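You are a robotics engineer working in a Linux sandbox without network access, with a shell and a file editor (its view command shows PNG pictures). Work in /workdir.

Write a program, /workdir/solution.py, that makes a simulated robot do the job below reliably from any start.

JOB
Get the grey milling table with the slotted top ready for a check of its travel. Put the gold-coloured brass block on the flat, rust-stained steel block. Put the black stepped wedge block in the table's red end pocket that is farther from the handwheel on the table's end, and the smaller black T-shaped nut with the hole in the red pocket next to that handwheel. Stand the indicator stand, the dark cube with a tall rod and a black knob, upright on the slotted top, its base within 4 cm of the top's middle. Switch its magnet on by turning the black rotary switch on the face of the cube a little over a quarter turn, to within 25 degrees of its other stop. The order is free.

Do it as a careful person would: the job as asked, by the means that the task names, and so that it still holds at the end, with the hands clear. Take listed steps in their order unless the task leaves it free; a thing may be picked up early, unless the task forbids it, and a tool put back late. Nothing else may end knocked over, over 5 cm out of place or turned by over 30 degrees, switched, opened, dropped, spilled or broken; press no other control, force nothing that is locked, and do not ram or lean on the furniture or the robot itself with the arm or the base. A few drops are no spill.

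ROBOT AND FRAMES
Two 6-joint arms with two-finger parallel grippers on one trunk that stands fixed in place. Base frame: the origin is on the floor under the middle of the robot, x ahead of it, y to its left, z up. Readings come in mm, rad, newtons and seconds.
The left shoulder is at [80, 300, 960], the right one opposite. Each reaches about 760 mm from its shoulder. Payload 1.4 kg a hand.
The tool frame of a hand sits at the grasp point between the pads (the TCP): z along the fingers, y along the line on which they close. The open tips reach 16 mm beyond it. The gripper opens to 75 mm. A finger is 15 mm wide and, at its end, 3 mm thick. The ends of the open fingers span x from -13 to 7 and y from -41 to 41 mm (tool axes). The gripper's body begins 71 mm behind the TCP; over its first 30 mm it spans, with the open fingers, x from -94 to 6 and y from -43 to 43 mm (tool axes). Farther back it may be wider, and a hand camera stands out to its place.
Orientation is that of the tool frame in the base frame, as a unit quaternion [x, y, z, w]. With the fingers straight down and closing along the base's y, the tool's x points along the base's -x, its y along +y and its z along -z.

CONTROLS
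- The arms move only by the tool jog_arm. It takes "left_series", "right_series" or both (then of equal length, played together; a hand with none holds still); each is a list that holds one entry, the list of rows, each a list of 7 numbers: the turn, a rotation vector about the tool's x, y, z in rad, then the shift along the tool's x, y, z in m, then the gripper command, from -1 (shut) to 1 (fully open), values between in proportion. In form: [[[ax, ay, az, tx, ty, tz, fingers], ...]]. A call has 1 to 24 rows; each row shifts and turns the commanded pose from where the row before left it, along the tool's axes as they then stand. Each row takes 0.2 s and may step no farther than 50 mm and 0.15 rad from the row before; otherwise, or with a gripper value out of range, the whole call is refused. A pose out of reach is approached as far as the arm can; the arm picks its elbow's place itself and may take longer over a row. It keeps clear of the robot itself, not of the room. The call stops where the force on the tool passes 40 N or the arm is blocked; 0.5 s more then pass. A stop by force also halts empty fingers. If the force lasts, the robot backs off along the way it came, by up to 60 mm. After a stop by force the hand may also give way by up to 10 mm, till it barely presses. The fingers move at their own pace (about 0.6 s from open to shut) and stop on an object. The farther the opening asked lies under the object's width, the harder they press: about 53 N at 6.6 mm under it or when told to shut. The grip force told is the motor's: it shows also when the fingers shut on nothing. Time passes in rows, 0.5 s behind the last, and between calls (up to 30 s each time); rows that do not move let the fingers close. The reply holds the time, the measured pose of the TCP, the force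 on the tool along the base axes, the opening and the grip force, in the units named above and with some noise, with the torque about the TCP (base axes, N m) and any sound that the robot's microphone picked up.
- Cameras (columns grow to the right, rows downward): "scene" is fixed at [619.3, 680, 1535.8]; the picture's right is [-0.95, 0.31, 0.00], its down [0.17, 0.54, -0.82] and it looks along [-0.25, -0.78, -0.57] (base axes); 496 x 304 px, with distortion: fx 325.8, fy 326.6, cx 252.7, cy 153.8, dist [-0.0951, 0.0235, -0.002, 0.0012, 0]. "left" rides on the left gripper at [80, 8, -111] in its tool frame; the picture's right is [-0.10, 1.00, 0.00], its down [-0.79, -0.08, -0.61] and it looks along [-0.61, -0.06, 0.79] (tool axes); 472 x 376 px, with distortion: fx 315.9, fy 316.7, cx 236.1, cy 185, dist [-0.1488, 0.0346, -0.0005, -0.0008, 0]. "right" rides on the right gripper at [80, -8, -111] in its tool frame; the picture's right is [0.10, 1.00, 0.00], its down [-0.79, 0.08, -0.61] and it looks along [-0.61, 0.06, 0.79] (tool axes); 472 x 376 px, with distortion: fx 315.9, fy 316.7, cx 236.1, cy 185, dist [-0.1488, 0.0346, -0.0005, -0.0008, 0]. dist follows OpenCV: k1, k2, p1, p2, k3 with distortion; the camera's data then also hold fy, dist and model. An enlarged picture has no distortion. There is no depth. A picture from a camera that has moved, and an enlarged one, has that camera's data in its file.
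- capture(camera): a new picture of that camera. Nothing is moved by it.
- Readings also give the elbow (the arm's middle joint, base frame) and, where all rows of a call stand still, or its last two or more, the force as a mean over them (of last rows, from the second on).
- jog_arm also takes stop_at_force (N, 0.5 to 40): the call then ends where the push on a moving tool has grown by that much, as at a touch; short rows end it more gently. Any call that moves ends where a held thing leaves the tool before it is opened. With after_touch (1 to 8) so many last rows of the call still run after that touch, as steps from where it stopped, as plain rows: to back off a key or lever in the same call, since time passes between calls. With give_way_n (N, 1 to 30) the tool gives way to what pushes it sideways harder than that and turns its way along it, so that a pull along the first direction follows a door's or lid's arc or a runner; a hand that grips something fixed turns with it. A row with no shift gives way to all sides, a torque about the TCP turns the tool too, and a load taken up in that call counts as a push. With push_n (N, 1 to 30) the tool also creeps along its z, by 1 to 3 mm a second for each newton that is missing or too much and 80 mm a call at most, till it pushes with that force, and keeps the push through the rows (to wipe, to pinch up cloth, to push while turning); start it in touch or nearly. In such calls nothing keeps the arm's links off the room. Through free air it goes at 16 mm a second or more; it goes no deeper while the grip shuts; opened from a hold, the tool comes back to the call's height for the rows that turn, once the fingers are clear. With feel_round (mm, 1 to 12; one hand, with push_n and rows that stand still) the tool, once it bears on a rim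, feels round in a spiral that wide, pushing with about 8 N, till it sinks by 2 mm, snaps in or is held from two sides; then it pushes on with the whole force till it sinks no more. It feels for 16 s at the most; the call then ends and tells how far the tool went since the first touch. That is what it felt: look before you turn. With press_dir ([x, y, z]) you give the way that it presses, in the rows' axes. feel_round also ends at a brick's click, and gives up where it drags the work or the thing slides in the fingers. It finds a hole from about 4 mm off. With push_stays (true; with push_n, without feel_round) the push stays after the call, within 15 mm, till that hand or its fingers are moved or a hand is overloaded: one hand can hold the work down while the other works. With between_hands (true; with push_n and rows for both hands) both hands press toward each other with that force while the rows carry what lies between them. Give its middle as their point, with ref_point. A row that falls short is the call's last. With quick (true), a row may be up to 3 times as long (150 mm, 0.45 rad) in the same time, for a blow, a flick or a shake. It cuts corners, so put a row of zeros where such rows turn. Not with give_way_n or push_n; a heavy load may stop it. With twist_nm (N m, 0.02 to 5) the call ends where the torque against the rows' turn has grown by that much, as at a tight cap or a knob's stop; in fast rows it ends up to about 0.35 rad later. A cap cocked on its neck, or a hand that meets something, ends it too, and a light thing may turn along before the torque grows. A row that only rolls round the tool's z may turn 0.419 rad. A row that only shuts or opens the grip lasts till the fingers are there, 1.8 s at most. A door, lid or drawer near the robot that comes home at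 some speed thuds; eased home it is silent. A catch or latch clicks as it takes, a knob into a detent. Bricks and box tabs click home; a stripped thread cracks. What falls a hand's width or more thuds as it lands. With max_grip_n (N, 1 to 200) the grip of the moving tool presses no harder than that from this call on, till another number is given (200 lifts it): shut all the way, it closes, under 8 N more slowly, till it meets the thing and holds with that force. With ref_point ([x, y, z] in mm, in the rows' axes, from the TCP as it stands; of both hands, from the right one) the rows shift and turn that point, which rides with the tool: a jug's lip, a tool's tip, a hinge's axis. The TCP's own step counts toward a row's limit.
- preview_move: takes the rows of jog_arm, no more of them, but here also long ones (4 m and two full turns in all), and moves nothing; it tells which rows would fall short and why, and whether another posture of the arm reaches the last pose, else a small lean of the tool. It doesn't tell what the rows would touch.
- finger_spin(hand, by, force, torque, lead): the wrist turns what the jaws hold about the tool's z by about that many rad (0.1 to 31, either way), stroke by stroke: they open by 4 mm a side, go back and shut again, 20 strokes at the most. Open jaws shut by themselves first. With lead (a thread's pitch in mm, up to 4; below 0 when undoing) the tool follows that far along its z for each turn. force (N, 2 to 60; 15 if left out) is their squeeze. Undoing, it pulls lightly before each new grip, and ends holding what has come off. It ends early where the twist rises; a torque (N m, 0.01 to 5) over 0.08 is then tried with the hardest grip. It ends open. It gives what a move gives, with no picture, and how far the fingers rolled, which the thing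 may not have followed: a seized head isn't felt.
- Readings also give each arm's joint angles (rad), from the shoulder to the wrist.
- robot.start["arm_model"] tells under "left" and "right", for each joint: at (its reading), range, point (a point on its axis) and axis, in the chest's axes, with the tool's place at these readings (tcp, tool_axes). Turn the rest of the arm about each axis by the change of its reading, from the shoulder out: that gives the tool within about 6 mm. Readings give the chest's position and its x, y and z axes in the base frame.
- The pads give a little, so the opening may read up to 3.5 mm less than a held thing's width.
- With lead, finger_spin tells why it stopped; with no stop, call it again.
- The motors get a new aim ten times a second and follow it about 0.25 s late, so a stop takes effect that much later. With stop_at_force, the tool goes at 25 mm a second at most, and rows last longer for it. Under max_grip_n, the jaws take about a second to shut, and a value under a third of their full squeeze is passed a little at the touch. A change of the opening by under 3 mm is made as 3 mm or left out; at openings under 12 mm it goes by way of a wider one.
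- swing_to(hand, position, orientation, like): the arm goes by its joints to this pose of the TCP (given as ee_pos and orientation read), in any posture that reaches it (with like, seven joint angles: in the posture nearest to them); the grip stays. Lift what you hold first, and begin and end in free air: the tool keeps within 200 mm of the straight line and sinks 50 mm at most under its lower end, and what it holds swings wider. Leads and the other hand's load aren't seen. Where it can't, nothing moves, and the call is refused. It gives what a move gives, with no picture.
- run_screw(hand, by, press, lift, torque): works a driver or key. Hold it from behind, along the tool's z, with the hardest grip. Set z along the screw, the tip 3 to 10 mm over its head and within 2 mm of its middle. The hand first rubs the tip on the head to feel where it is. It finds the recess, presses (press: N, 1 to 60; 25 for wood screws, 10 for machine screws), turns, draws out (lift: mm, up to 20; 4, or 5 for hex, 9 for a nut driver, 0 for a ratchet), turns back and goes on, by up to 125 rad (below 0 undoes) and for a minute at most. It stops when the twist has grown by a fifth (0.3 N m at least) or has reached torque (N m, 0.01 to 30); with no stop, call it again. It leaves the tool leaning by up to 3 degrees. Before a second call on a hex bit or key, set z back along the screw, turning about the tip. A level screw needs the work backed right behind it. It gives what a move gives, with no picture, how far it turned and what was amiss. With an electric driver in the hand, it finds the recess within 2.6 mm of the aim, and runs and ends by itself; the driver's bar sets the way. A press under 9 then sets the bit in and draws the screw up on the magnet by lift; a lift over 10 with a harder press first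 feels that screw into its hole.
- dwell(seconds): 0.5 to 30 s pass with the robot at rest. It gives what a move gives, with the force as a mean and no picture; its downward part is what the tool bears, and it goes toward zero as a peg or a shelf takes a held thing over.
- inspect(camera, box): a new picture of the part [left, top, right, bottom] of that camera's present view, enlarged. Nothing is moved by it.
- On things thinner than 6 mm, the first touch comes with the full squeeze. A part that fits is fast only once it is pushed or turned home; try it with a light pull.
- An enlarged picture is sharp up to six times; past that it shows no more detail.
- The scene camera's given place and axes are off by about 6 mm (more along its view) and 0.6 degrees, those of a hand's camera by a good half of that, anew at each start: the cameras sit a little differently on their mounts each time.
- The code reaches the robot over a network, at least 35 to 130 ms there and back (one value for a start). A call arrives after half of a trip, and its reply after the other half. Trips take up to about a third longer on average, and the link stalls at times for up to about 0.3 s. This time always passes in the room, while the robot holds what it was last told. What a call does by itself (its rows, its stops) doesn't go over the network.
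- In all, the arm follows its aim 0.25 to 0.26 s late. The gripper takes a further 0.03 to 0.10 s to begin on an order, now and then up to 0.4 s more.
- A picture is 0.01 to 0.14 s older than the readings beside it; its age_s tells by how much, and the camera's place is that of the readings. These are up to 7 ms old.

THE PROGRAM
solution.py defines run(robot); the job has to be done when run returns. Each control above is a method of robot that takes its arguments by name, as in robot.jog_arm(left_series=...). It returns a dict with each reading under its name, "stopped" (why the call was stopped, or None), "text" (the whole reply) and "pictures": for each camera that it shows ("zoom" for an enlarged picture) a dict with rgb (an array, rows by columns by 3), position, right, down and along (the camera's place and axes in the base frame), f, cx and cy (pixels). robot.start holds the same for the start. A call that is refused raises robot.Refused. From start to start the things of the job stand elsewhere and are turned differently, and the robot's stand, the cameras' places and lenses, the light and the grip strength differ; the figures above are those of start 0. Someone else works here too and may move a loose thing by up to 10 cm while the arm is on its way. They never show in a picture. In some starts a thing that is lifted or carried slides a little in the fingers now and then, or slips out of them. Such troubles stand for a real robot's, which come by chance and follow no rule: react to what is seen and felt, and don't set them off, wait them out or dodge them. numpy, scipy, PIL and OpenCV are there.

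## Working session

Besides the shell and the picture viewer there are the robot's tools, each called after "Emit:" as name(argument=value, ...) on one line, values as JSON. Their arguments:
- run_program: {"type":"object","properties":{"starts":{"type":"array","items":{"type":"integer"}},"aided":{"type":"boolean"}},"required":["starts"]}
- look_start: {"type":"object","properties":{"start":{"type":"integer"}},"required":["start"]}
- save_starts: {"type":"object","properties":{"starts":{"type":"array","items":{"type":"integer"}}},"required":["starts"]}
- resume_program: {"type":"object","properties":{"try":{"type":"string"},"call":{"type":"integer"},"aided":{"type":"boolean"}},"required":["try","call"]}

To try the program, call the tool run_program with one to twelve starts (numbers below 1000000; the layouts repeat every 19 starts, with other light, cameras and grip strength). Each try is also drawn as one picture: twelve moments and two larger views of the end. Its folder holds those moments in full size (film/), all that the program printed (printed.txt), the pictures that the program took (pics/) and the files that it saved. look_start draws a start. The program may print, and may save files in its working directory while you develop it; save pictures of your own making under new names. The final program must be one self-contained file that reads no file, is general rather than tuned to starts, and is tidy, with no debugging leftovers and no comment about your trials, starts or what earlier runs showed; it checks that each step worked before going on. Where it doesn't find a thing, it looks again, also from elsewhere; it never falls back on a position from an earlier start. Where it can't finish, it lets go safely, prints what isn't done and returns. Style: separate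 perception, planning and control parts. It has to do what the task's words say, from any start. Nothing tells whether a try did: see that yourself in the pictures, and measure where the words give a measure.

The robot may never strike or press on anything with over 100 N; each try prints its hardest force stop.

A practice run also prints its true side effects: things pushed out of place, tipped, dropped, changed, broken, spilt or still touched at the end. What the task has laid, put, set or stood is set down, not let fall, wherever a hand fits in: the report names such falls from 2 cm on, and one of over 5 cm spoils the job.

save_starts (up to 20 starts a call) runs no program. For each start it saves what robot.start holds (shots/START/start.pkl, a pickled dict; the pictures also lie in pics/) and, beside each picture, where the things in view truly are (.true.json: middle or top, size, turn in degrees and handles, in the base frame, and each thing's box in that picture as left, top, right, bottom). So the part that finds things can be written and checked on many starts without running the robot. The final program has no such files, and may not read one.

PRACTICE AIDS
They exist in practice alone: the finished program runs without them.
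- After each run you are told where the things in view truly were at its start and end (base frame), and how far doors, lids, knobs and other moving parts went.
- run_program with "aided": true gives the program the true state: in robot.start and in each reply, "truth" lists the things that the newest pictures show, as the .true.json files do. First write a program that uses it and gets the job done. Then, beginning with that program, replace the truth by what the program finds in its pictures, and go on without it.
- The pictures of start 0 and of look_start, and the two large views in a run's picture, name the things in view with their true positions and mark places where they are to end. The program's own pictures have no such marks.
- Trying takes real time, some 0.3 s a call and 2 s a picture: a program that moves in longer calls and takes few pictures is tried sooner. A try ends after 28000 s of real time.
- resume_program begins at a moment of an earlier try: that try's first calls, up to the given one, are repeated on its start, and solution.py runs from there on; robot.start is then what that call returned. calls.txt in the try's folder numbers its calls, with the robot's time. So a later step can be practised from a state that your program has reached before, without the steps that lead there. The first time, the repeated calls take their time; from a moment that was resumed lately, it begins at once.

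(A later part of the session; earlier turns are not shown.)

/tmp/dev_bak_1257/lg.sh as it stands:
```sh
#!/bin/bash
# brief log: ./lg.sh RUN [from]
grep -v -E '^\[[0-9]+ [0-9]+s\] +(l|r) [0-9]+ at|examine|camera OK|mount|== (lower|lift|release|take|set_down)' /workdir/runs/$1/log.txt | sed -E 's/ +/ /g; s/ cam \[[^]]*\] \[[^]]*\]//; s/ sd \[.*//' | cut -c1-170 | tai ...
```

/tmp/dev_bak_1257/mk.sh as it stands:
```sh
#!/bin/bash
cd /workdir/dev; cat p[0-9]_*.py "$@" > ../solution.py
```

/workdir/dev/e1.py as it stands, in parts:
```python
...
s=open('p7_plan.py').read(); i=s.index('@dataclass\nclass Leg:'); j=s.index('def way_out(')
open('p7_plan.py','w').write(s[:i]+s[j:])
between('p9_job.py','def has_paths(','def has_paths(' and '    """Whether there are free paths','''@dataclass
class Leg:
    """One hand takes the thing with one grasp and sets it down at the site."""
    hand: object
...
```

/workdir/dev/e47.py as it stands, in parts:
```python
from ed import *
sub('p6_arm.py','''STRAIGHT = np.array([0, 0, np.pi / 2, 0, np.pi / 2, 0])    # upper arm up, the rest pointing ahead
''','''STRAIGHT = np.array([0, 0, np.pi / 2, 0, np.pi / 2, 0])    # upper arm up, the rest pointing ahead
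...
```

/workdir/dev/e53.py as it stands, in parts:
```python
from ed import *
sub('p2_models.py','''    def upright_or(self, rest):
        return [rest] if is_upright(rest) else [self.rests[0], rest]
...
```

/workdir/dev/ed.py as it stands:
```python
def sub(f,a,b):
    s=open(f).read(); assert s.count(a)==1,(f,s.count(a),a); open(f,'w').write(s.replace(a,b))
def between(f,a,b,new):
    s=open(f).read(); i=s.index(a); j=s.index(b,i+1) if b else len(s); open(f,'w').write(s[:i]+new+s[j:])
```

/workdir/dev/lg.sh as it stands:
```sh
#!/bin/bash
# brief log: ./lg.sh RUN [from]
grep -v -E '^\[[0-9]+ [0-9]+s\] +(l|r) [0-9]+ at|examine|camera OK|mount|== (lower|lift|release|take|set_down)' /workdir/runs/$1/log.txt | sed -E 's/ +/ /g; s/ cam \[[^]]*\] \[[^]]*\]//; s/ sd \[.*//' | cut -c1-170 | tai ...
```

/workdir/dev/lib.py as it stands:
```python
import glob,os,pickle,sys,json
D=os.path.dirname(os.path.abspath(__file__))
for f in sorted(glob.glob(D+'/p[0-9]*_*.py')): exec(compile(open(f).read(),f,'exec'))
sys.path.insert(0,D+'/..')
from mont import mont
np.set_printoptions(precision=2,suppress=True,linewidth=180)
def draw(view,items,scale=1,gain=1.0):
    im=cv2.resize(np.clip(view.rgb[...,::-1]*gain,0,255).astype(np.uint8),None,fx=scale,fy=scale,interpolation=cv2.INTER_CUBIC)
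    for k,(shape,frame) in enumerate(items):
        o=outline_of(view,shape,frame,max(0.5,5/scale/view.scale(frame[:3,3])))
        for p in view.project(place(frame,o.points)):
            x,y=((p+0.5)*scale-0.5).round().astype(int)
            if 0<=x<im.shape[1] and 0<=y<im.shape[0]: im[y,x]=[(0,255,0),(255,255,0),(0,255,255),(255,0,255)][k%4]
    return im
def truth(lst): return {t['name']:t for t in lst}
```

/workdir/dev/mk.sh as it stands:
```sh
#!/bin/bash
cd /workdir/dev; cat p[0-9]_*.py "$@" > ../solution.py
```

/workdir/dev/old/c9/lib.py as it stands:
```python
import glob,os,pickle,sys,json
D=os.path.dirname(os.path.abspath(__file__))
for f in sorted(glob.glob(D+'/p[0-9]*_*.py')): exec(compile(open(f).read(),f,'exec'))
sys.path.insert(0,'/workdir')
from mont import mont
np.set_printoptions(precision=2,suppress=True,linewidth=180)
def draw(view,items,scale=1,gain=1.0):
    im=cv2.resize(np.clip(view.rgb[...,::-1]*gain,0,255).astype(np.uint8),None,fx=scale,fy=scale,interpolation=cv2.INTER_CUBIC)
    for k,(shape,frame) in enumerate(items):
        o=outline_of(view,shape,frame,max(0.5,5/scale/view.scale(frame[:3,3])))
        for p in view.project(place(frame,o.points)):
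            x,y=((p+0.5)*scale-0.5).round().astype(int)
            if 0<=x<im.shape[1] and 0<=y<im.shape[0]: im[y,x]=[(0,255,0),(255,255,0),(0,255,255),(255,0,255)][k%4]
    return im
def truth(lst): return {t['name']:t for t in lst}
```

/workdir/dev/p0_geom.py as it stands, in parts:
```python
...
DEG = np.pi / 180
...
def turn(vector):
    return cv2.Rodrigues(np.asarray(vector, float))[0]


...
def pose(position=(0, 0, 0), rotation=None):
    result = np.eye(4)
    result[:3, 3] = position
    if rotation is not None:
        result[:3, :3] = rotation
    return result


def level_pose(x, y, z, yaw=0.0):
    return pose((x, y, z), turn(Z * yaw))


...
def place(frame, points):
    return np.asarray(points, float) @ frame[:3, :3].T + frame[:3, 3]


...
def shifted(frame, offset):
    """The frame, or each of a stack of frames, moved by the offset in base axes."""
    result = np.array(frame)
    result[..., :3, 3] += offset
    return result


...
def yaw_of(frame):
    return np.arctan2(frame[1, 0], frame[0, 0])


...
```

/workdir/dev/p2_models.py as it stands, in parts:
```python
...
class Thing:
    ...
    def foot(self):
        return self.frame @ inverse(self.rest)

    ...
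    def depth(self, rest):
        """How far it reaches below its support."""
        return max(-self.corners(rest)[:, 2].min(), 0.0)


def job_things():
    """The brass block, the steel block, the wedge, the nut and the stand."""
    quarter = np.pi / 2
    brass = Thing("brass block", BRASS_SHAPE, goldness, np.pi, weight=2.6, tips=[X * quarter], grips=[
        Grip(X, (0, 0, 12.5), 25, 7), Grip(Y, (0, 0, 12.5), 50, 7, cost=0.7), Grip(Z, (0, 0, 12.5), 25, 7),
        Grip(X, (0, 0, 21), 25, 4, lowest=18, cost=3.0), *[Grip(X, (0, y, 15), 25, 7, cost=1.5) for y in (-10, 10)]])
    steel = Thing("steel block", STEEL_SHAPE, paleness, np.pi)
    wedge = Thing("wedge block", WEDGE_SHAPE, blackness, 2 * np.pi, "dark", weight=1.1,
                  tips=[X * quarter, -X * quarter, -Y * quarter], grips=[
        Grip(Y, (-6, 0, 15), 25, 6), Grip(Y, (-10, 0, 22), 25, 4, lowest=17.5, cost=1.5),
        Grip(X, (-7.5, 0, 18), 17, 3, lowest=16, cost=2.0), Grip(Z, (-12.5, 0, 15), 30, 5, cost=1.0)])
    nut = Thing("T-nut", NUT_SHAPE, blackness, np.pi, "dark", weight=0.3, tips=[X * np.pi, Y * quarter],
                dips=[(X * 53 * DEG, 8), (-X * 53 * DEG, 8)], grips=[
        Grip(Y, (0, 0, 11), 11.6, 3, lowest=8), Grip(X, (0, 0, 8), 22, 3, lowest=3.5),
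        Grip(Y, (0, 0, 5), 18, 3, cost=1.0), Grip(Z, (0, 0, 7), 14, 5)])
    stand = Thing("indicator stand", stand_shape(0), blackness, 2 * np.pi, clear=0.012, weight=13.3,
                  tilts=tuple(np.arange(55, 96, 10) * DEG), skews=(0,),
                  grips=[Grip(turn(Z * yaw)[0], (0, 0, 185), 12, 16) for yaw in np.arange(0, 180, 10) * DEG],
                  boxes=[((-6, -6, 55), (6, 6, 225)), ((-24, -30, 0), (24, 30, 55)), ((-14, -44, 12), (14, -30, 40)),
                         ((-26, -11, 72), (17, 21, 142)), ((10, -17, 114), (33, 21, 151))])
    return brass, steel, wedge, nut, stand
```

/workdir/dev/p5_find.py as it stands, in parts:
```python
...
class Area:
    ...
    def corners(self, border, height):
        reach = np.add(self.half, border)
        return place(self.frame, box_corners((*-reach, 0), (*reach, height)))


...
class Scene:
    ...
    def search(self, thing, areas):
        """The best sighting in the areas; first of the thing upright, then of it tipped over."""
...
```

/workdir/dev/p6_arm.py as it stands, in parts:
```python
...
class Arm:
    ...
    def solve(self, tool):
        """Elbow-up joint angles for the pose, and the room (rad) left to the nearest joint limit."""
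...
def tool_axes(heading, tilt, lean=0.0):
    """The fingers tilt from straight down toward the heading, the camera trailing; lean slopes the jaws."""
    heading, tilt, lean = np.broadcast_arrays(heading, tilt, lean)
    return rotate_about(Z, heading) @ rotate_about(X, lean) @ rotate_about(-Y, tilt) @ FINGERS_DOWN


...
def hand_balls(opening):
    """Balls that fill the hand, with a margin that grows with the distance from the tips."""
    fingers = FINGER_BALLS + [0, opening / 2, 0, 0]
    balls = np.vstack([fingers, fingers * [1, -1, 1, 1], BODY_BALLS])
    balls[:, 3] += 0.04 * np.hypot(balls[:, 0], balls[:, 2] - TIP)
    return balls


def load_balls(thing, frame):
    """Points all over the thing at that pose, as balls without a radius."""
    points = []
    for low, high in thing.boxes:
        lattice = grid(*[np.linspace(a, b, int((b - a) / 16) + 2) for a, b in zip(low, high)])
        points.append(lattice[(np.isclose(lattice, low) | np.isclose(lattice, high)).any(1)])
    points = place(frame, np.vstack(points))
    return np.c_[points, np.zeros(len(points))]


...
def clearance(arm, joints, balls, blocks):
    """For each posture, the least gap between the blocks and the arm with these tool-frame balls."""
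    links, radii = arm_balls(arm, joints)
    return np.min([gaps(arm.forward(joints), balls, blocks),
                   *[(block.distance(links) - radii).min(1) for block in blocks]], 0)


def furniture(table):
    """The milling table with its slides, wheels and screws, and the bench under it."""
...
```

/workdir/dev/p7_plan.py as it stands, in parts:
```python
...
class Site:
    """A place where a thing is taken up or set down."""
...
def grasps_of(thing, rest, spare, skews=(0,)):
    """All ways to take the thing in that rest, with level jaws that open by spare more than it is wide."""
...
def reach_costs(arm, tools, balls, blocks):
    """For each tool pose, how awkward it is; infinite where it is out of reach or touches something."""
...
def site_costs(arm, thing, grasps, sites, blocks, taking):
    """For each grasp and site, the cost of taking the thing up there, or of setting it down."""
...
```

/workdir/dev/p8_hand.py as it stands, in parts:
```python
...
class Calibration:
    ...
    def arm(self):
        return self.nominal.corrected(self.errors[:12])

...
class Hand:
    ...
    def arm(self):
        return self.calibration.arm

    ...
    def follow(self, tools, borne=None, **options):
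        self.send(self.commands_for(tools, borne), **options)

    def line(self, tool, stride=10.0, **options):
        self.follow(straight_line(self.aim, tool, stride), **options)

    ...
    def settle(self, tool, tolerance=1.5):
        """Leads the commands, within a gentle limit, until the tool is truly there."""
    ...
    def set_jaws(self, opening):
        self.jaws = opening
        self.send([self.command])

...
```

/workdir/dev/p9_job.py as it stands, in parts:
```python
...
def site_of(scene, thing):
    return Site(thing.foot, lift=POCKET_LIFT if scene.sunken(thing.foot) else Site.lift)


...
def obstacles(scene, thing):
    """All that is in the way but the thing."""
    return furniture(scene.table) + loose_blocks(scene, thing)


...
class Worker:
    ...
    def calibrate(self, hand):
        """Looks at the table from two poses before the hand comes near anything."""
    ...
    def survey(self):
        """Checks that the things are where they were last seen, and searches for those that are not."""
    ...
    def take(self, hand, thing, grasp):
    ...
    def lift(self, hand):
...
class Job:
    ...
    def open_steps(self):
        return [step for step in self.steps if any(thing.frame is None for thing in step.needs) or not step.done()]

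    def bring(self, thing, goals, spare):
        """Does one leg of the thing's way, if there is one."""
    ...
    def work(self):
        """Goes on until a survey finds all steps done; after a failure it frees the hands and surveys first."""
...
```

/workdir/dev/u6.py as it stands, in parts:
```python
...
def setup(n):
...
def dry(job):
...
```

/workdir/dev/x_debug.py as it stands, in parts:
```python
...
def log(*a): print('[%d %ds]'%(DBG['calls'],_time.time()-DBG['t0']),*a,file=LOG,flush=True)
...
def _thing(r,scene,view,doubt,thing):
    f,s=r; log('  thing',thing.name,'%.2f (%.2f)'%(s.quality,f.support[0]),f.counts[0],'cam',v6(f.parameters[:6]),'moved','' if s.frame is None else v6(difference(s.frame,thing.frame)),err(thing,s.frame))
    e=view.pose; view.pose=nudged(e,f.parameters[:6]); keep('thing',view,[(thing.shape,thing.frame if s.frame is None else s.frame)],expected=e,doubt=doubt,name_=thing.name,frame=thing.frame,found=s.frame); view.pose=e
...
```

View /workdir/runs/036_start416/film.png

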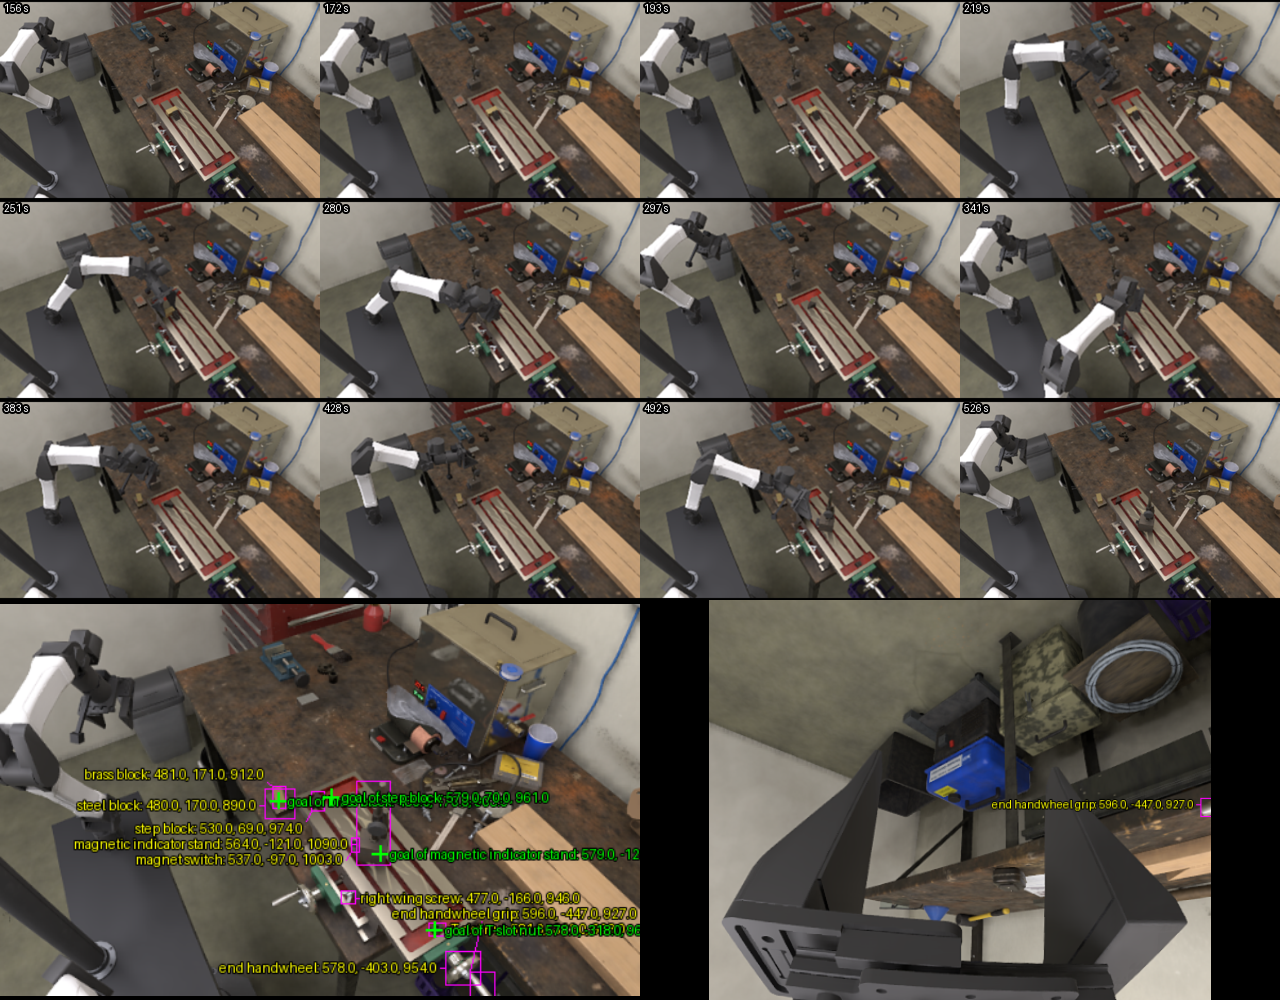

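```bash
cd /workdir/runs; python - <<'EOF'
import re,glob,collections
n=collections.Counter(); s=collections.defaultdict(list); sl=collections.defaultdict(list)
for f in sorted(glob.glob('0*/log.txt')):
    if int(f[:3])<14: continue
    plan=None; held=False
    for l in open(f):
        m=re.search(r'plan (\S+).* (left|right) cost \S+ width (\S+) low (\S+)',l)
        if m: plan=(m[1],m[3],m[4])
        if '== lift' in l or '== heave' in l: n[plan]+=1; held=True
        if '== release' in l: held=False
        if held and ('left the tool' in l and 'FAILURE' in l or 'slipped out' in l): s[plan].append(f[:13]+l.split(' ')[0]); held=False
        if 'SLID' in l: sl[plan].append(f[:13]+re.search(r'\[[^]]*\] SLID',l)[0])
for k in sorted(n,key=str): print(k,n[k],len(s[k]),s[k],'| slid',sl[k])
EOF
```

```text
('T-nut', '11.6', '8') 47 0 [] | slid []
('T-nut', '22', '3.5') 19 0 [] | slid ['030_start218/[-1.1 -0.5  9.2] SLID', '030_start218/[ 0.7 -0.7  7.4] SLID']
('T-nut', '22', '4') 19 0 [] | slid ['027_start132/[-0.7 -0.1 -7. ] SLID']
('brass', '25', '2.5') 39 0 [] | slid ['019_start27/l[ 2.6 -0.7 -1.4] SLID', '019_start34/l[-18.9  -1.   13.6] SLID', '019_start34/l[-3.9  0.1 16.3] SLID']
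('brass', '50', '2.5') 13 0 [] | slid ['029_start233/[ 4.9 -1.2  4.9] SLID']
('indicator', '12', '2.5') 68 6 ['018_start2/lo[90', '018_start2/lo[126', '029_start261/[136', '029_start261/[220', '031_start301/[149', '031_start315/[87'] | slid []
('wedge', '17', '16') 37 3 ['020_start53/l[106', '031_start301/[84', '036_start416/[66'] | slid []
('wedge', '25', '17.5') 1 0 [] | slid []
('wedge', '25', '2.5') 19 2 ['020_start46/l[72', '020_start49/l[64'] | slid []
('wedge', '30', '2.5') 2 0 [] | slid []
```

```bash
cd /workdir/dev; cat x_roll.py; grep -n "def is_upright" -A3 p*.py; python - <<'EOF'
from u6 import *
for n in range(19):
    j=setup(n); s=j.scene
    print(n,s.table[:2,3].round(),[(t.name[:3],*t.frame[:2,3].round().astype(int).tolist(),round(yaw_of(t.frame)/DEG)) for t in (s.wedge,s.brass,s.nut) if t.frame is not None])
EOF
```

```text
def _run(robot):
    job=Job(robot); w,sc=job.worker,job.scene; job.steps=job.steps[:1]
    w.survey(); nut=sc.nut
    for off in (4.5,-4.5,5.5):
        try:
            x=(0 if off>0 else -51)+off
            goals=[Site(sc.table@level_pose(x,y,0,yaw*DEG)) for y in (-150,-110,-70) for yaw in (90,270)]
            for k in range(4):
                job.bring(nut,goals,28)
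                p=place(inverse(sc.table),nut.foot[:3,3])
                if abs(p[0]-x)<6 and abs(wrap(yaw_of(nut.foot)-np.pi/2,np.pi))<0.15 and k: break
        except Failure as f: log('placing',f)
        job.recover(); w.park_both(); nut.frame=None; w.survey()
        log('PLACED',DBG['truth'].get('T-slot nut'),[i for i,r in enumerate(nut.rests) if r is nut.rest])
        t=DBG['truth']['T-slot nut']
        if t['centre'][2]<982: break
    job.work(); log('OPEN',[s.words for s in job.open_steps()])
p0_geom.py:84:def is_upright(frame):
p0_geom.py-85-    return frame[2, 2] > 0.9
p0_geom.py-86-
p0_geom.py-87-
0 [ 529. -124.] [('wed', 500, -130, -88), ('bra', 500, -30, -90), ('T-n', 500, -220, -90)]
1 [579. -74.] [('wed', 550, -80, -88), ('bra', 550, 20, -90), ('T-n', 550, -170, -90)]
2 [ 578. -274.] [('wed', 551, -260, -128), ('bra', 637, -167, -28), ('T-n', 549, -412, 37)]
3 [ 528. -124.] [('wed', 504, -98, -84), ('bra', 498, 21, 12), ('T-n', 456, -206, -23)]
4 [ 478. -224.] [('wed', 506, -203, 120), ('bra', 430, -104, 86), ('T-n', 546, -299, 143)]
5 [579. -74.] [('wed', 606, -105, 20), ('bra', 600, 1, 151), ('T-n', 503, -192, 108)]
6 [529. -74.] [('wed', 504, -39, -49), ('bra', 470, 15, -75), ('T-n', 563, -184, -88)]
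7 [ 579. -124.] [('wed', 550, -130, -88), ('bra', 550, -30, -90), ('T-n', 550, -220, -90)]
8 [ 579. -174.] [('wed', 555, -171, -16), ('bra', 623, -43, 115), ('T-n', 602, -218, 33)]
9 [ 578. -174.] [('wed', 603, -241, -108), ('bra', 602, -39, 65), ('T-n', 600, -318, 17)]
10 [579. -74.] [('wed', 602, -63, -71), ('bra', 606, 83, -104), ('T-n', 603, -170, -79)]
11 [ 529. -274.] [('wed', 550, -292, 151), ('bra', 497, -172, 24), ('T-n', 463, -421, 75)]
12 [ 579. -224.] [('wed', 550, -230, -88), ('bra', 550, -130, -90), ('T-n', 550, -320, -90)]
13 [479. -74.] [('wed', 499, -76, 95), ('bra', 508, 73, -25), ('T-n', 503, -229, -18)]
14 [ 578. -224.] [('wed', 549, -219, 171), ('bra', 571, -67, -91), ('T-n', 507, -274, -37)]
15 [529. -74.] [('wed', 555, -69, 62), ('bra', 503, 52, 96), ('T-n', 547, -231, 161)]
16 [578. -74.] [('wed', 550, -82, -91), ('bra', 607, 33, 103), ('T-n', 510, -175, 97)]
17 [ 579. -124.] [('wed', 550, -130, -88), ('bra', 550, -30, -90), ('T-n', 550, -220, -90)]
18 [ 579. -174.] [('wed', 550, -180, -88), ('bra', 550, -80, -90), ('T-n', 550, -270, -90)]
```

```bash
cd /workdir/dev; cat > e3.py <<'EOF'
from ed import *
sub('p2_models.py','tips=[X * quarter, -X * quarter, -Y * quarter], grips=[','tips=[X * quarter, -X * quarter, -Y * quarter, Y * 1.5 * quarter], grips=[')
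sub('p6_arm.py','''    points = place(frame, np.vstack(points))
    return np.c_[points, np.zeros(len(points))]''','''    points = np.vstack(points)
    points = points[place(thing.rest, points)[:, 2] > -thing.depth(thing.rest) - 1]     # its boxes may reach lower
    return np.c_[place(frame, points), np.zeros(len(points))]''')
EOF
PYTHONPATH=. python e3.py; cat > u53.py <<'EOF'
from u6 import *
for n in (4,13,0,12):
    j=setup(n); s=j.scene; h=j.worker.hands[1]; w=s.wedge
    blocks=furniture(s.table)
    for x in (-70,-25,25):
        p=place(s.table,[x,-300-s.table[1,3]+20,15]) if n!=13 else place(s.table,[x,-160,15])
        ok=[]
        for tilt in range(-40,100,5):
            b=np.arctan2(*(p-h.arm.base)[[1,0]])
            c=reach_costs(h.arm,pose(p+Z*8,tool_axes(b,tilt*DEG))[None],hand_balls(40),blocks)[0]
            if np.isfinite(c): ok.append(tilt)
        print(n,x,ok[:1],ok[-1:])
import random
random.seed(1)
for n in map(int,sys.argv[1:]):
    j=setup(n); s=j.scene; w=s.wedge; w.rest=w.rests[4]
    w.frame=s.table@level_pose(random.uniform(-60,60),random.uniform(-40,30),0,random.uniform(0,6.3))@w.rest
    j.steps=j.steps[1:2]; print(n,*dry(j),flush=True)
EOF
OMP_NUM_THREADS=1 python u53.py 0 1 2 3 5 8 11 13 14 16
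```

```text
4 -70 [5] [65]
4 -25 [10] [60]
4 25 [15] [55]
13 -70 [5] [95]
13 -25 [10] [90]
13 25 [15] [75]
0 -70 [10] [95]
0 -25 [15] [90]
0 25 [25] [75]
12 -70 [15] [65]
12 -25 [25] [60]
12 25 [35] [55]
0 wed:l25/t48/s12>(0,192,0)
1 wed:l25/t48/s-12>(0,192,180)
2 wed:r25/t45>(0,192,0)
3 wed:l25/t45>(-48,192,180)
5 wed:r25/t51>(-26,130,-160) wed:l25/t48>(0,192,180)
8 wed:r25/t39/s24>(-26,0,40) wed:r25/t48>(-48,192,0)
11 wed:r25/t35>(26,130,20) FAIL no open step can be worked on ['wedge block']
13 wed:l25/t39>(0,192,180)
14 wed:r25/t42>(-48,192,0)
16 wed:r25/t48>(-26,65,180) wed:l25/t48>(0,192,180)
```

```bash
cd /workdir/dev; cat > x_steps.py <<'EOF'

def _run(robot):
    job=Job(robot); w,sc=job.worker,job.scene; steps=job.steps; job.steps=steps[:1]
    job.work(); wedge=sc.wedge; h=w.hands[1]
    goals=[Site(sc.table@level_pose(-68,-125,0,yaw*DEG)) for yaw in (185,195,205)]
    for k in range(4):
        job.bring(wedge,goals,28)
        if np.linalg.norm(wedge.foot[:3,3]-goals[0].foot[:3,3])<8: break
    wedge.tilts=(12*DEG,13*DEG)
    gs=[g for g in grasps_of(wedge,wedge.rest,28) if g.grip is wedge.grips[0]]
    c=site_costs(h.arm,wedge,gs,[site_of(sc,wedge)],obstacles(sc,wedge),True)[:,0]; log('costs',c)
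    g=gs[c.argmin()]; foot=wedge.foot; wedge.tilts=Thing.tilts
    w.take(h,wedge,g); w.lift(h)
    tool=h.grasp.tool
    def at(a,z,dx):
        f=foot@pose(rotation=turn(Y*a*DEG)); low=wedge.corners(f)[:,2].min()
        return shifted(f,Z*(foot[2,3]-low+z)+X*dx)@tool
    h.follow([at(a,25,0) for a in np.linspace(0,78,30)]); h.settle(at(78,25,0),2)
    h.line(at(78,4,0),4); h.settle(at(78,4,0),2)
    h.load=None; h.borne=0; h.set_jaws(50); h.line(shifted(at(78,60,0),-X*20))
    job.steps=steps[:2]; job.work(); log('OPEN',[s.words for s in job.open_steps()])
EOF
./mk.sh x_debug.py x_steps.py
```

```text
(no output)
```

Emit:
run_program(starts=[13], aided=true)

```text
start 13: the program ran to its end; ended at 235 s after 121 calls; force stops 0; side effects: none; picture: runs/037_start13/film.png
truly, at the start (base frame, mm): brass block middle [508.0, 73.0, 990.0], turned -25.0 degrees; steel block middle [364.0, 251.0, 890.0], turned 49.0 degrees; step block middle [499.0, -76.0, 992.0], turned 95.0 degrees; left red pocket top [478.0, 120.0, 961.0], turned -90.0 degrees; T-slot nut middle [503.0, -229.0, 984.0], turned -18.0 degrees; right red pocket top [479.0, -268.0, 961.0], turned -90.0 degrees; magnetic indicator stand middle [542.0, 376.0, 992.0], turned -111.0 degrees; slotted table top top [479.0, -78.0, 977.0], turned -90.0 degrees; magnet switch middle [508.0, 388.0, 906.0], turned to 0.0 degrees (shut 0.0, open 100.0); end handwheel middle [479.0, -353.0, 954.0], turned to 0.5 degrees (shut 0.0, open 360.0); side wing screw middle [477.0, 79.0, 920.0], turned to 0.0 degrees (shut 0.0, open 180.0); front handwheel grip middle [268.0, -34.0, 898.0], turned to -1.0 degrees (shut 0.0, open 360.0); clamp knob middle [534.0, 348.0, 1012.0],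 turned to 180.0 degrees (shut 0.0, open 180.0); front handwheel middle [311.0, -64.0, 911.0], turned to -2.4 degrees (shut 0.0, open 360.0); stand clamp middle [542.0, 376.0, 1012.0], slid to -0.0 (shut -10.0, open 75.0); stand arm middle [556.0, 375.0, 985.0], turned to -0.0 degrees (shut 0.0, open 360.0)
truly, at the end (base frame, mm): brass block middle [508.0, 73.0, 990.0], turned -25.0 degrees; steel block middle [364.0, 251.0, 890.0], turned 49.0 degrees; step block middle [411.0, -200.0, 992.0], turned -175.0 degrees; left red pocket top [478.0, 120.0, 961.0], turned -90.0 degrees; T-slot nut middle [479.0, -271.0, 968.0], turned 1.0 degrees; right red pocket top [479.0, -268.0, 961.0], turned -90.0 degrees; magnetic indicator stand middle [542.0, 376.0, 992.0], turned -111.0 degrees; slotted table top top [479.0, -78.0, 977.0], turned -90.0 degrees; magnet switch middle [508.0, 388.0, 906.0], turned to 0.0 degrees (shut 0.0, open 100.0); right wing screw middle [378.0, -116.0, 946.0], turned to 0.0 degrees (shut 0.0, open 180.0); slotted table middle [479.0, -87.0, 960.0], slid to -0.0 (shut -95.0, open 115.0); saddle middle [478.0, -70.0, 931.0], slid to -0.0 (shut -25.0, open 75.0); end handwheel middle [479.0, -353.0, 954.0], turned to 0.6 degrees (shut 0.0, open 360.0); left wing screw middle [378.0, -26.0, 946.0], turned to 0.0 degrees (shut 0.0, open 180.0); cross slide table middle [457.0, -70.0, 905.0], turned -90.0 degrees; front handwheel middle [311.0, -64.0, 911.0], turned to -2.4 degrees (shut 0.0, open 360.0)
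truly, parts that move: magnet switch turns from 0 (shut) to 100 (open) degrees: 0 at the start, 0 to 0 on the way, 0 at the end; end handwheel turns from 0 (shut) to 360 (open) degrees: 0.5 at the start, 0.5 to 0.6 on the way, 0.6 at the end; side wing screw turns from 0 (shut) to 180 (open) degrees: 0 at the start, 0 to 0 on the way, 0 at the end; front handwheel grip turns from 0 (shut) to 360 (open) degrees: -1 at the start, -1 to -1 on the way, -1 at the end; clamp knob turns from 0 (shut) to 180 (open) degrees: 180 at the start, 180 to 180 on the way, 180 at the end; front handwheel turns from 0 (shut) to 360 (open) degrees: -2.4 at the start, -2.4 to -2.4 on the way, -2.4 at the end; stand clamp slides from -10 (shut) to 75 (open) mm: -0 at the start, -0 to -0 on the way, -0 at the end; stand arm turns from 0 (shut) to 360 (open) degrees: -0 at the start, -0 to -0 on the way, -0 at the end
^^^^^^
  File "solution.py", line 1732, in travel
    self.follow(polar_line(self.arm, waypoints, stride))
    ~~~~~~~~~~~^^^^^^^^^^^^^^^^^^^^^^^^^^^^^^^^^^^^^^^^^
  File "solution.py", line 1725, in follow
    self.send(self.commands_for(tools, borne), **options)
    ~~~~~~~~~^^^^^^^^^^^^^^^^^^^^^^^^^^^^^^^^^^^^^^^^^^^^
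  File "solution.py", line 2508, in g
    r=f(*a,**k)
  File "solution.py", line 2508, in g
    r=f(*a,**k)
  File "solution.py", line 1690, in send
    raise Failure(f"a pose is out of the {self.side} hand's reach")
<run_path>.Failure: a pose is out of the right hand's reach
```

```bash
cd /workdir/dev; ./lg.sh 037_start13 | grep -v '^ ' | tail -12; grep -n "solution.py\", line" ../runs/037_start13/log.txt | cut -c1-100 | head; grep -B3 unreachable ../runs/037_start13/log.txt | cut -c1-400
```

```text
[100 435s] plan wedge block right cost 4.3 width 25 low 2.5 skew 0 tilt 28 head -41 to [ -68. -125. 0.] -175 goal
[103 447s] thing wedge block 0.77 (0.77) 174 moved [ 0.7 -0.9 0.2] [0. 0. 0.1] err [ 0.7 1.2 -0.3] -0 tilt 0
[106 457s] thing wedge block 0.85 (0.85) 210 moved [-0.1 -0.6 0. ] [0. 0. 0.] err [ 0.6 0.6 -0.3] -0 tilt 0
[113 482s] load 0.80 189 [-0. 0.5 1.4] err [ 1.1 0.4 -0.2] -0 tilt 0
[121 511s] thing wedge block 0.74 (0.74) 174 moved [ 0.6 -0.2 0.2] [ 0. 0. -0.1] err [0.1 0.8 0.2] -0 tilt 0
[121 511s] costs [inf inf inf inf]
[121 511s] unreachable [0.43, 0.42, 0.41, 0.37, 0.33, 0.31, 0.29, 0.26, 0.23, 0.19, 0.15, 0.11, 0.07, 0.03, -0.02, -0.06, -0.11, -0.15, -0.19, -0.22, -0.25, -0.28, -0.3, 
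[121 511s] FAILURE Failure a pose is out of the right hand's reach
[121 511s] Traceback (most recent call last):
<run_path>.Failure: a pose is out of the right hand's reach

[121 511s] end maxrss 274
148:  File "solution.py", line 2568, in run
151:  File "solution.py", line 2587, in _run
154:  File "solution.py", line 2508, in g
156:  File "solution.py", line 2168, in take
159:  File "solution.py", line 2085, in go
162:  File "solution.py", line 2061, in route
165:  File "solution.py", line 1732, in travel
168:  File "solution.py", line 1725, in follow
171:  File "solution.py", line 2508, in g
173:  File "solution.py", line 2508, in g
[121 511s]   thing wedge block 0.74 (0.74) 174 cam [ 0.   0.  -0.1] [-0. -0. -0.] moved [ 0.6 -0.2  0.2] [ 0.   0.  -0.1] err [0.1 0.8 0.2] -0 tilt 0
[121 511s] costs [inf inf inf inf]
[121 511s] == take
[121 511s]   unreachable [0.43, 0.42, 0.41, 0.37, 0.33, 0.31, 0.29, 0.26, 0.23, 0.19, 0.15, 0.11, 0.07, 0.03, -0.02, -0.06, -0.11, -0.15, -0.19, -0.22, -0.25, -0.28, -0.3, -0.34, -0.39, -0.48, -0.58, -0.68, -0.78, -0.86, -0.9]
```

```bash
cd /workdir/dev; cat > x_steps.py <<'EOF'

def _run(robot):
    job=Job(robot); w,sc=job.worker,job.scene; steps=job.steps
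    w.survey(); wedge=sc.wedge; h=w.hands[1]; w.calibrate(h)
    for t in range(12,34,2):
        wedge.tilts=(t*DEG,(t+0.5)*DEG)
        gs=[g for g in grasps_of(wedge,wedge.rest,28) if g.grip is wedge.grips[0]]
        c=site_costs(h.arm,wedge,gs,[site_of(sc,wedge)],obstacles(sc,wedge),True)[:,0]; log('costs',t,c)
        if np.isfinite(c.min()): break
    g=gs[c.argmin()]; foot=wedge.foot; wedge.tilts=Thing.tilts
    w.take(h,wedge,g); w.lift(h)
    tool=h.grasp.tool
    def at(a,z,dx):
        f=foot@pose(rotation=turn(Y*a*DEG)); low=wedge.corners(f)[:,2].min()
        return shifted(f,Z*(foot[2,3]-low+z)+X*dx)@tool
    A=72
    log('gap',[clearance(h.arm,h.arm.solve(at(a,4,0)[None])[0],hand_balls(50),obstacles(sc,wedge)) for a in (60,66,72,78)])
    h.follow([at(a,25,0) for a in np.linspace(0,A,30)]); h.settle(at(A,25,0),2)
    h.line(at(A,4,0),4); h.settle(at(A,4,0),2)
    h.load=None; h.borne=0; h.set_jaws(50); h.line(shifted(at(A,60,0),-X*20))
    job.steps=steps[:2]; job.work(); log('OPEN',[s.words for s in job.open_steps()])
EOF
sed "s#shots/17#shots/13#" /dev/null; ./mk.sh x_debug.py x_steps.py x_resume.py
```

```text
(no output)
```

Emit:
resume_program(try="037_start13", call=121, aided=true)

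```text
start 13: the program ran to its end; ended at 1097 s after 381 calls; force stops 0; side effects: step block was let fall 92 cm into its place; picture: runs/038_start13/film.png
truly, at the start (base frame, mm): brass block middle [508.0, 73.0, 990.0], turned -25.0 degrees; steel block middle [364.0, 251.0, 890.0], turned 49.0 degrees; step block middle [499.0, -76.0, 992.0], turned 95.0 degrees; left red pocket top [478.0, 120.0, 961.0], turned -90.0 degrees; T-slot nut middle [503.0, -229.0, 984.0], turned -18.0 degrees; right red pocket top [479.0, -268.0, 961.0], turned -90.0 degrees; magnetic indicator stand middle [542.0, 376.0, 992.0], turned -111.0 degrees; slotted table top top [479.0, -78.0, 977.0], turned -90.0 degrees; magnet switch middle [508.0, 388.0, 906.0], turned to 0.0 degrees (shut 0.0, open 100.0); end handwheel middle [479.0, -353.0, 954.0], turned to 0.5 degrees (shut 0.0, open 360.0); side wing screw middle [477.0, 79.0, 920.0], turned to 0.0 degrees (shut 0.0, open 180.0); front handwheel grip middle [268.0, -34.0, 898.0], turned to -1.0 degrees (shut 0.0, open 360.0); clamp knob middle [534.0, 348.0, 1012.0], turned to 180.0 degrees (shut 0.0, open 180.0); front handwheel middle [311.0, -64.0, 911.0], turned to -2.4 degrees (shut 0.0, open 360.0); stand clamp middle [542.0, 376.0, 1012.0], slid to -0.0 (shut -10.0, open 75.0); stand arm middle [556.0, 375.0, 985.0], turned to -0.0 degrees (shut 0.0, open 360.0)
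truly, at the end (base frame, mm): brass block middle [508.0, 73.0, 990.0], turned -25.0 degrees; steel block middle [364.0, 251.0, 890.0], turned 49.0 degrees; left red pocket top [478.0, 120.0, 961.0], turned -90.0 degrees; T-slot nut middle [479.0, -271.0, 968.0], turned 1.0 degrees; right red pocket top [479.0, -268.0, 961.0], turned -90.0 degrees; magnetic indicator stand middle [542.0, 376.0, 992.0], turned -111.0 degrees; slotted table top top [479.0, -78.0, 977.0], turned -90.0 degrees; magnet switch middle [508.0, 388.0, 906.0], turned to 0.0 degrees (shut 0.0, open 100.0); end handwheel middle [479.0, -353.0, 954.0], turned to 0.6 degrees (shut 0.0, open 360.0); end handwheel grip middle [497.0, -397.0, 927.0], turned to 0.3 degrees (shut 0.0, open 360.0); stand clamp middle [542.0, 376.0, 1012.0], slid to -0.0 (shut -10.0, open 75.0); clamp knob middle [534.0, 348.0, 1012.0], turned to 180.0 degrees (shut 0.0, open 180.0); stand arm middle [556.0, 375.0, 985.0], turned to -0.0 degrees (shut 0.0, open 360.0)
truly, parts that move: magnet switch turns from 0 (shut) to 100 (open) degrees: 0 at the start, 0 to 0 on the way, 0 at the end; end handwheel turns from 0 (shut) to 360 (open) degrees: 0.5 at the start, 0.5 to 0.6 on the way, 0.6 at the end; side wing screw turns from 0 (shut) to 180 (open) degrees: 0 at the start, 0 to 0 on the way, 0 at the end; front handwheel grip turns from 0 (shut) to 360 (open) degrees: -1 at the start, -1 to -1 on the way, -1 at the end; clamp knob turns from 0 (shut) to 180 (open) degrees: 180 at the start, 180 to 180 on the way, 180 at the end; front handwheel turns from 0 (shut) to 360 (open) degrees: -2.4 at the start, -2.4 to -2.4 on the way, -2.4 at the end; stand clamp slides from -10 (shut) to 75 (open) mm: -0 at the start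, -0 to -0 on the way, -0 at the end; stand arm turns from 0 (shut) to 360 (open) degrees: -0 at the start, -0 to -0 on the way, -0 at the end
Looking anew: no open step can be worked on.
Looking anew: no open step can be worked on.
Looking anew: no open step can be worked on.
Looking anew: no open step can be worked on.
Looking anew: no open step can be worked on.
Looking anew: no open step can be worked on.
Looking anew: no open step can be worked on.
Looking anew: no open step can be worked on.
Looking anew: no open step can be worked on.
Looking anew: no open step can be worked on.
Looking anew: no open step can be worked on.
Looking anew: no open step can be worked on.
Looking anew: no open step can be worked on.
Looking anew: no open step can be worked on.
Looking anew: no open step can be worked on.
Looking anew: no open step can be worked on.
```

```bash
cd /workdir/dev; grep -E "costs|gap" ../runs/038_start13/log.txt | cut -c1-200; sed -i 's/at(a,4,0)/at(a,4,42)/; s/at(a,25,0) for a/at(a,25,42*a\/A) for a/; s/at(A,25,0)/at(A,25,42)/; s/at(A,4,0)/at(A,4,42)/g; s/at(A,60,0)/at(A,60,42)/; s/    job.steps=steps\[:2\]; job.work/    job.MOST_FAILURES=3; job.steps=steps[:2]; job.work/' x_steps.py; tail -7 x_steps.py; ./mk.sh x_debug.py x_steps.py x_resume.py
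```

```text
[51 654s] costs 12 [inf inf inf inf]
[51 654s] costs 14 [inf inf inf 0.8]
[61 698s] gap [array([23.3]), array([23.5]), array([23.5]), array([21.7])]
        return shifted(f,Z*(foot[2,3]-low+z)+X*dx)@tool
    A=72
    log('gap',[clearance(h.arm,h.arm.solve(at(a,4,42)[None])[0],hand_balls(50),obstacles(sc,wedge)) for a in (60,66,72,78)])
    h.follow([at(a,25,42*a/A) for a in np.linspace(0,A,30)]); h.settle(at(A,25,42),2)
    h.line(at(A,4,42),4); h.settle(at(A,4,42),2)
    h.load=None; h.borne=0; h.set_jaws(50); h.line(shifted(at(A,60,42),-X*20))
    job.MOST_FAILURES=3; job.steps=steps[:2]; job.work(); log('OPEN',[s.words for s in job.open_steps()])
```

Emit:
resume_program(try="037_start13", call=121, aided=true)

```text
start 13: the program ran to its end; ended at 517 s after 140 calls; force stops 0; side effects: none; picture: runs/039_start13/film.png
truly, at the start (base frame, mm): brass block middle [508.0, 73.0, 990.0], turned -25.0 degrees; steel block middle [364.0, 251.0, 890.0], turned 49.0 degrees; step block middle [499.0, -76.0, 992.0], turned 95.0 degrees; left red pocket top [478.0, 120.0, 961.0], turned -90.0 degrees; T-slot nut middle [503.0, -229.0, 984.0], turned -18.0 degrees; right red pocket top [479.0, -268.0, 961.0], turned -90.0 degrees; magnetic indicator stand middle [542.0, 376.0, 992.0], turned -111.0 degrees; slotted table top top [479.0, -78.0, 977.0], turned -90.0 degrees; magnet switch middle [508.0, 388.0, 906.0], turned to 0.0 degrees (shut 0.0, open 100.0); end handwheel middle [479.0, -353.0, 954.0], turned to 0.5 degrees (shut 0.0, open 360.0); side wing screw middle [477.0, 79.0, 920.0], turned to 0.0 degrees (shut 0.0, open 180.0); front handwheel grip middle [268.0, -34.0, 898.0], turned to -1.0 degrees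 (shut 0.0, open 360.0); clamp knob middle [534.0, 348.0, 1012.0], turned to 180.0 degrees (shut 0.0, open 180.0); front handwheel middle [311.0, -64.0, 911.0], turned to -2.4 degrees (shut 0.0, open 360.0); stand clamp middle [542.0, 376.0, 1012.0], slid to -0.0 (shut -10.0, open 75.0); stand arm middle [556.0, 375.0, 985.0], turned to -0.0 degrees (shut 0.0, open 360.0)
truly, at the end (base frame, mm): brass block middle [508.0, 73.0, 990.0], turned -25.0 degrees; steel block middle [364.0, 251.0, 890.0], turned 49.0 degrees; step block middle [482.0, 118.0, 966.0], turned 0.0 degrees; left red pocket top [478.0, 120.0, 961.0], turned -90.0 degrees; T-slot nut middle [479.0, -271.0, 968.0], turned 1.0 degrees; right red pocket top [479.0, -268.0, 961.0], turned -90.0 degrees; magnetic indicator stand middle [542.0, 376.0, 992.0], turned -111.0 degrees; slotted table top top [479.0, -78.0, 977.0], turned -90.0 degrees; magnet switch middle [508.0, 388.0, 906.0], turned to 0.0 degrees (shut 0.0, open 100.0); end handwheel middle [479.0, -353.0, 954.0], turned to 0.6 degrees (shut 0.0, open 360.0); end handwheel grip middle [497.0, -397.0, 927.0], turned to 0.3 degrees (shut 0.0, open 360.0); stand clamp middle [542.0, 376.0, 1012.0], slid to -0.0 (shut -10.0, open 75.0); clamp knob middle [534.0, 348.0, 1012.0], turned to 180.0 degrees (shut 0.0, open 180.0); stand arm middle [556.0, 375.0, 985.0], turned to -0.0 degrees (shut 0.0, open 360.0)
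truly, parts that move: magnet switch turns from 0 (shut) to 100 (open) degrees: 0 at the start, 0 to 0 on the way, 0 at the end; end handwheel turns from 0 (shut) to 360 (open) degrees: 0.5 at the start, 0.5 to 0.6 on the way, 0.6 at the end; side wing screw turns from 0 (shut) to 180 (open) degrees: 0 at the start, 0 to 0 on the way, 0 at the end; front handwheel grip turns from 0 (shut) to 360 (open) degrees: -1 at the start, -1 to -1 on the way, -1 at the end; clamp knob turns from 0 (shut) to 180 (open) degrees: 180 at the start, 180 to 180 on the way, 180 at the end; front handwheel turns from 0 (shut) to 360 (open) degrees: -2.4 at the start, -2.4 to -2.4 on the way, -2.4 at the end; stand clamp slides from -10 (shut) to 75 (open) mm: -0 at the start, -0 to -0 on the way, -0 at the end; stand arm turns from 0 (shut) to 360 (open) degrees: -0 at the start, -0 to -0 on the way, -0 at the end
Planning anew: the wedge block has moved.
```

```bash
cd /workdir/dev; grep -v -E '^\[[0-9]+ [0-9]+s\] +(l|r) [0-9]+ at|camera OK|mount|== (lower|lift|release|take|set_down)' ../runs/039_start13/log.txt | sed -E 's/ +/ /g; s/ cam \[[^]]*\] \[[^]]*\]//; s/ sd \[.*//' | cut -c1-170 | sed -n '/gap/,$p' | grep -v -E "examine (ind|ste|bra|T-n)"; python - <<'EOF'
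import cv2,numpy as np,glob
fs=[f for f in sorted(glob.glob('/workdir/runs/039_start13/d*_thing.png'))][2:8]; print([f[-14:] for f in fs])
im=[cv2.imread(f) for f in fs]; im+=[im[0]*0]*(6-len(im))
cv2.imwrite('/workdir/v/a.png',np.vstack([np.hstack(im[:3]),np.hstack(im[3:6])]))
EOF
```

```text
[63 272s] gap [array([23.2]), array([15.3]), array([8.3]), array([0.5])]
[82 370s] examine wedge block 0.65 [ -41. -127.4 14.8] err [-0.1 0.7 0.2] -0 tilt 135
[82 370s] survey [('indic', (64, 451, -97, -110)), ('steel', (-115, 325, -97, 49)), ('brass', (30, 147, 0, 155)), ('wedge', (-41, -127, 15, 5)), ('T-nut', (0, -196, -16, 
[82 373s] plan wedge block right cost 11.7 width 25 low 2.5 skew 0 tilt 35 head -9 to [-25.5 65. 0. ] -180 stop
[85 394s] thing wedge block 0.93 (0.93) 52 moved [-19.8 -1.8 0.2] [ -0. -0. -179.9] err [1.2 0.9 0.5] 180 tilt 135
[85 394s] FAILURE Moved the wedge block has moved
[85 396s] plan wedge block right cost 11.7 width 25 low 2.5 skew 0 tilt 35 head -8 to [-25.5 65. 0. ] 0 stop
[88 409s] thing wedge block 0.83 (0.83) 54 moved [ 0.2 -0.3 0.2] [0. 0. 0.1] err [1.4 0.6 0.7] -180 tilt 135
[92 420s] thing wedge block 0.86 (0.86) 68 moved [-1.7 0.2 -0.8] [-0. -0. -0.1] err [-0.3 0.7 -0.1] 180 tilt 135
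[100 454s] load 0.94 70 [-0.2 0.8 1. ] err [-0.7 1.9 2.8] 180 tilt 135
[108 484s] thing wedge block 0.93 (0.93) 54 moved [-1.4 -0.1 -0.5] [0. 0. 0.1] err [-0.4 -0. -0.2] -180 tilt 135
[108 484s] plan wedge block left cost 6.3 width 25 low 2.5 skew 0 tilt 39 head 39 to [ 0. 192. -16.] 0 goal
[114 519s] thing wedge block 0.95 (0.95) 57 moved [-0.3 -0. 0. ] [-0. -0. 0.1] err [-0.8 -0. -0.2] -180 tilt 135
[117 529s] thing wedge block 0.91 (0.91) 70 moved [ 0.2 0.4 -0. ] [0. 0. 0.1] err [-0.6 0.4 -0.2] -180 tilt 135
[124 561s] load 0.93 73 [-1.1 -1. 6.5] SLID err [-0.7 1.3 -0.5] 180 tilt 134
[131 590s] thing wedge block 0.90 (0.90) 64 moved [1.6 0.3 0.7] [-0. 0. -0.1] err [-1.9 0.2 -0.1] 180 tilt 135
[137 611s] examine wedge block 0.94 [ 14.5 192. -1.2] err [ 0.4 -0. -0.8] -0 tilt 135
[138 614s] survey [('indic', (64, 450, -97, -110)), ('steel', (-115, 325, -97, 49)), ('brass', (30, 147, 0, 155)), ('wedge', (15, 192, -1, 0)), ('T-nut', (0, -196, -16, 0
[138 614s] OPEN []
[138 614s] end maxrss 273
['d085_thing.png', 'd088_thing.png', 'd092_thing.png', 'd108_thing.png', 'd114_thing.png', 'd117_thing.png']
```

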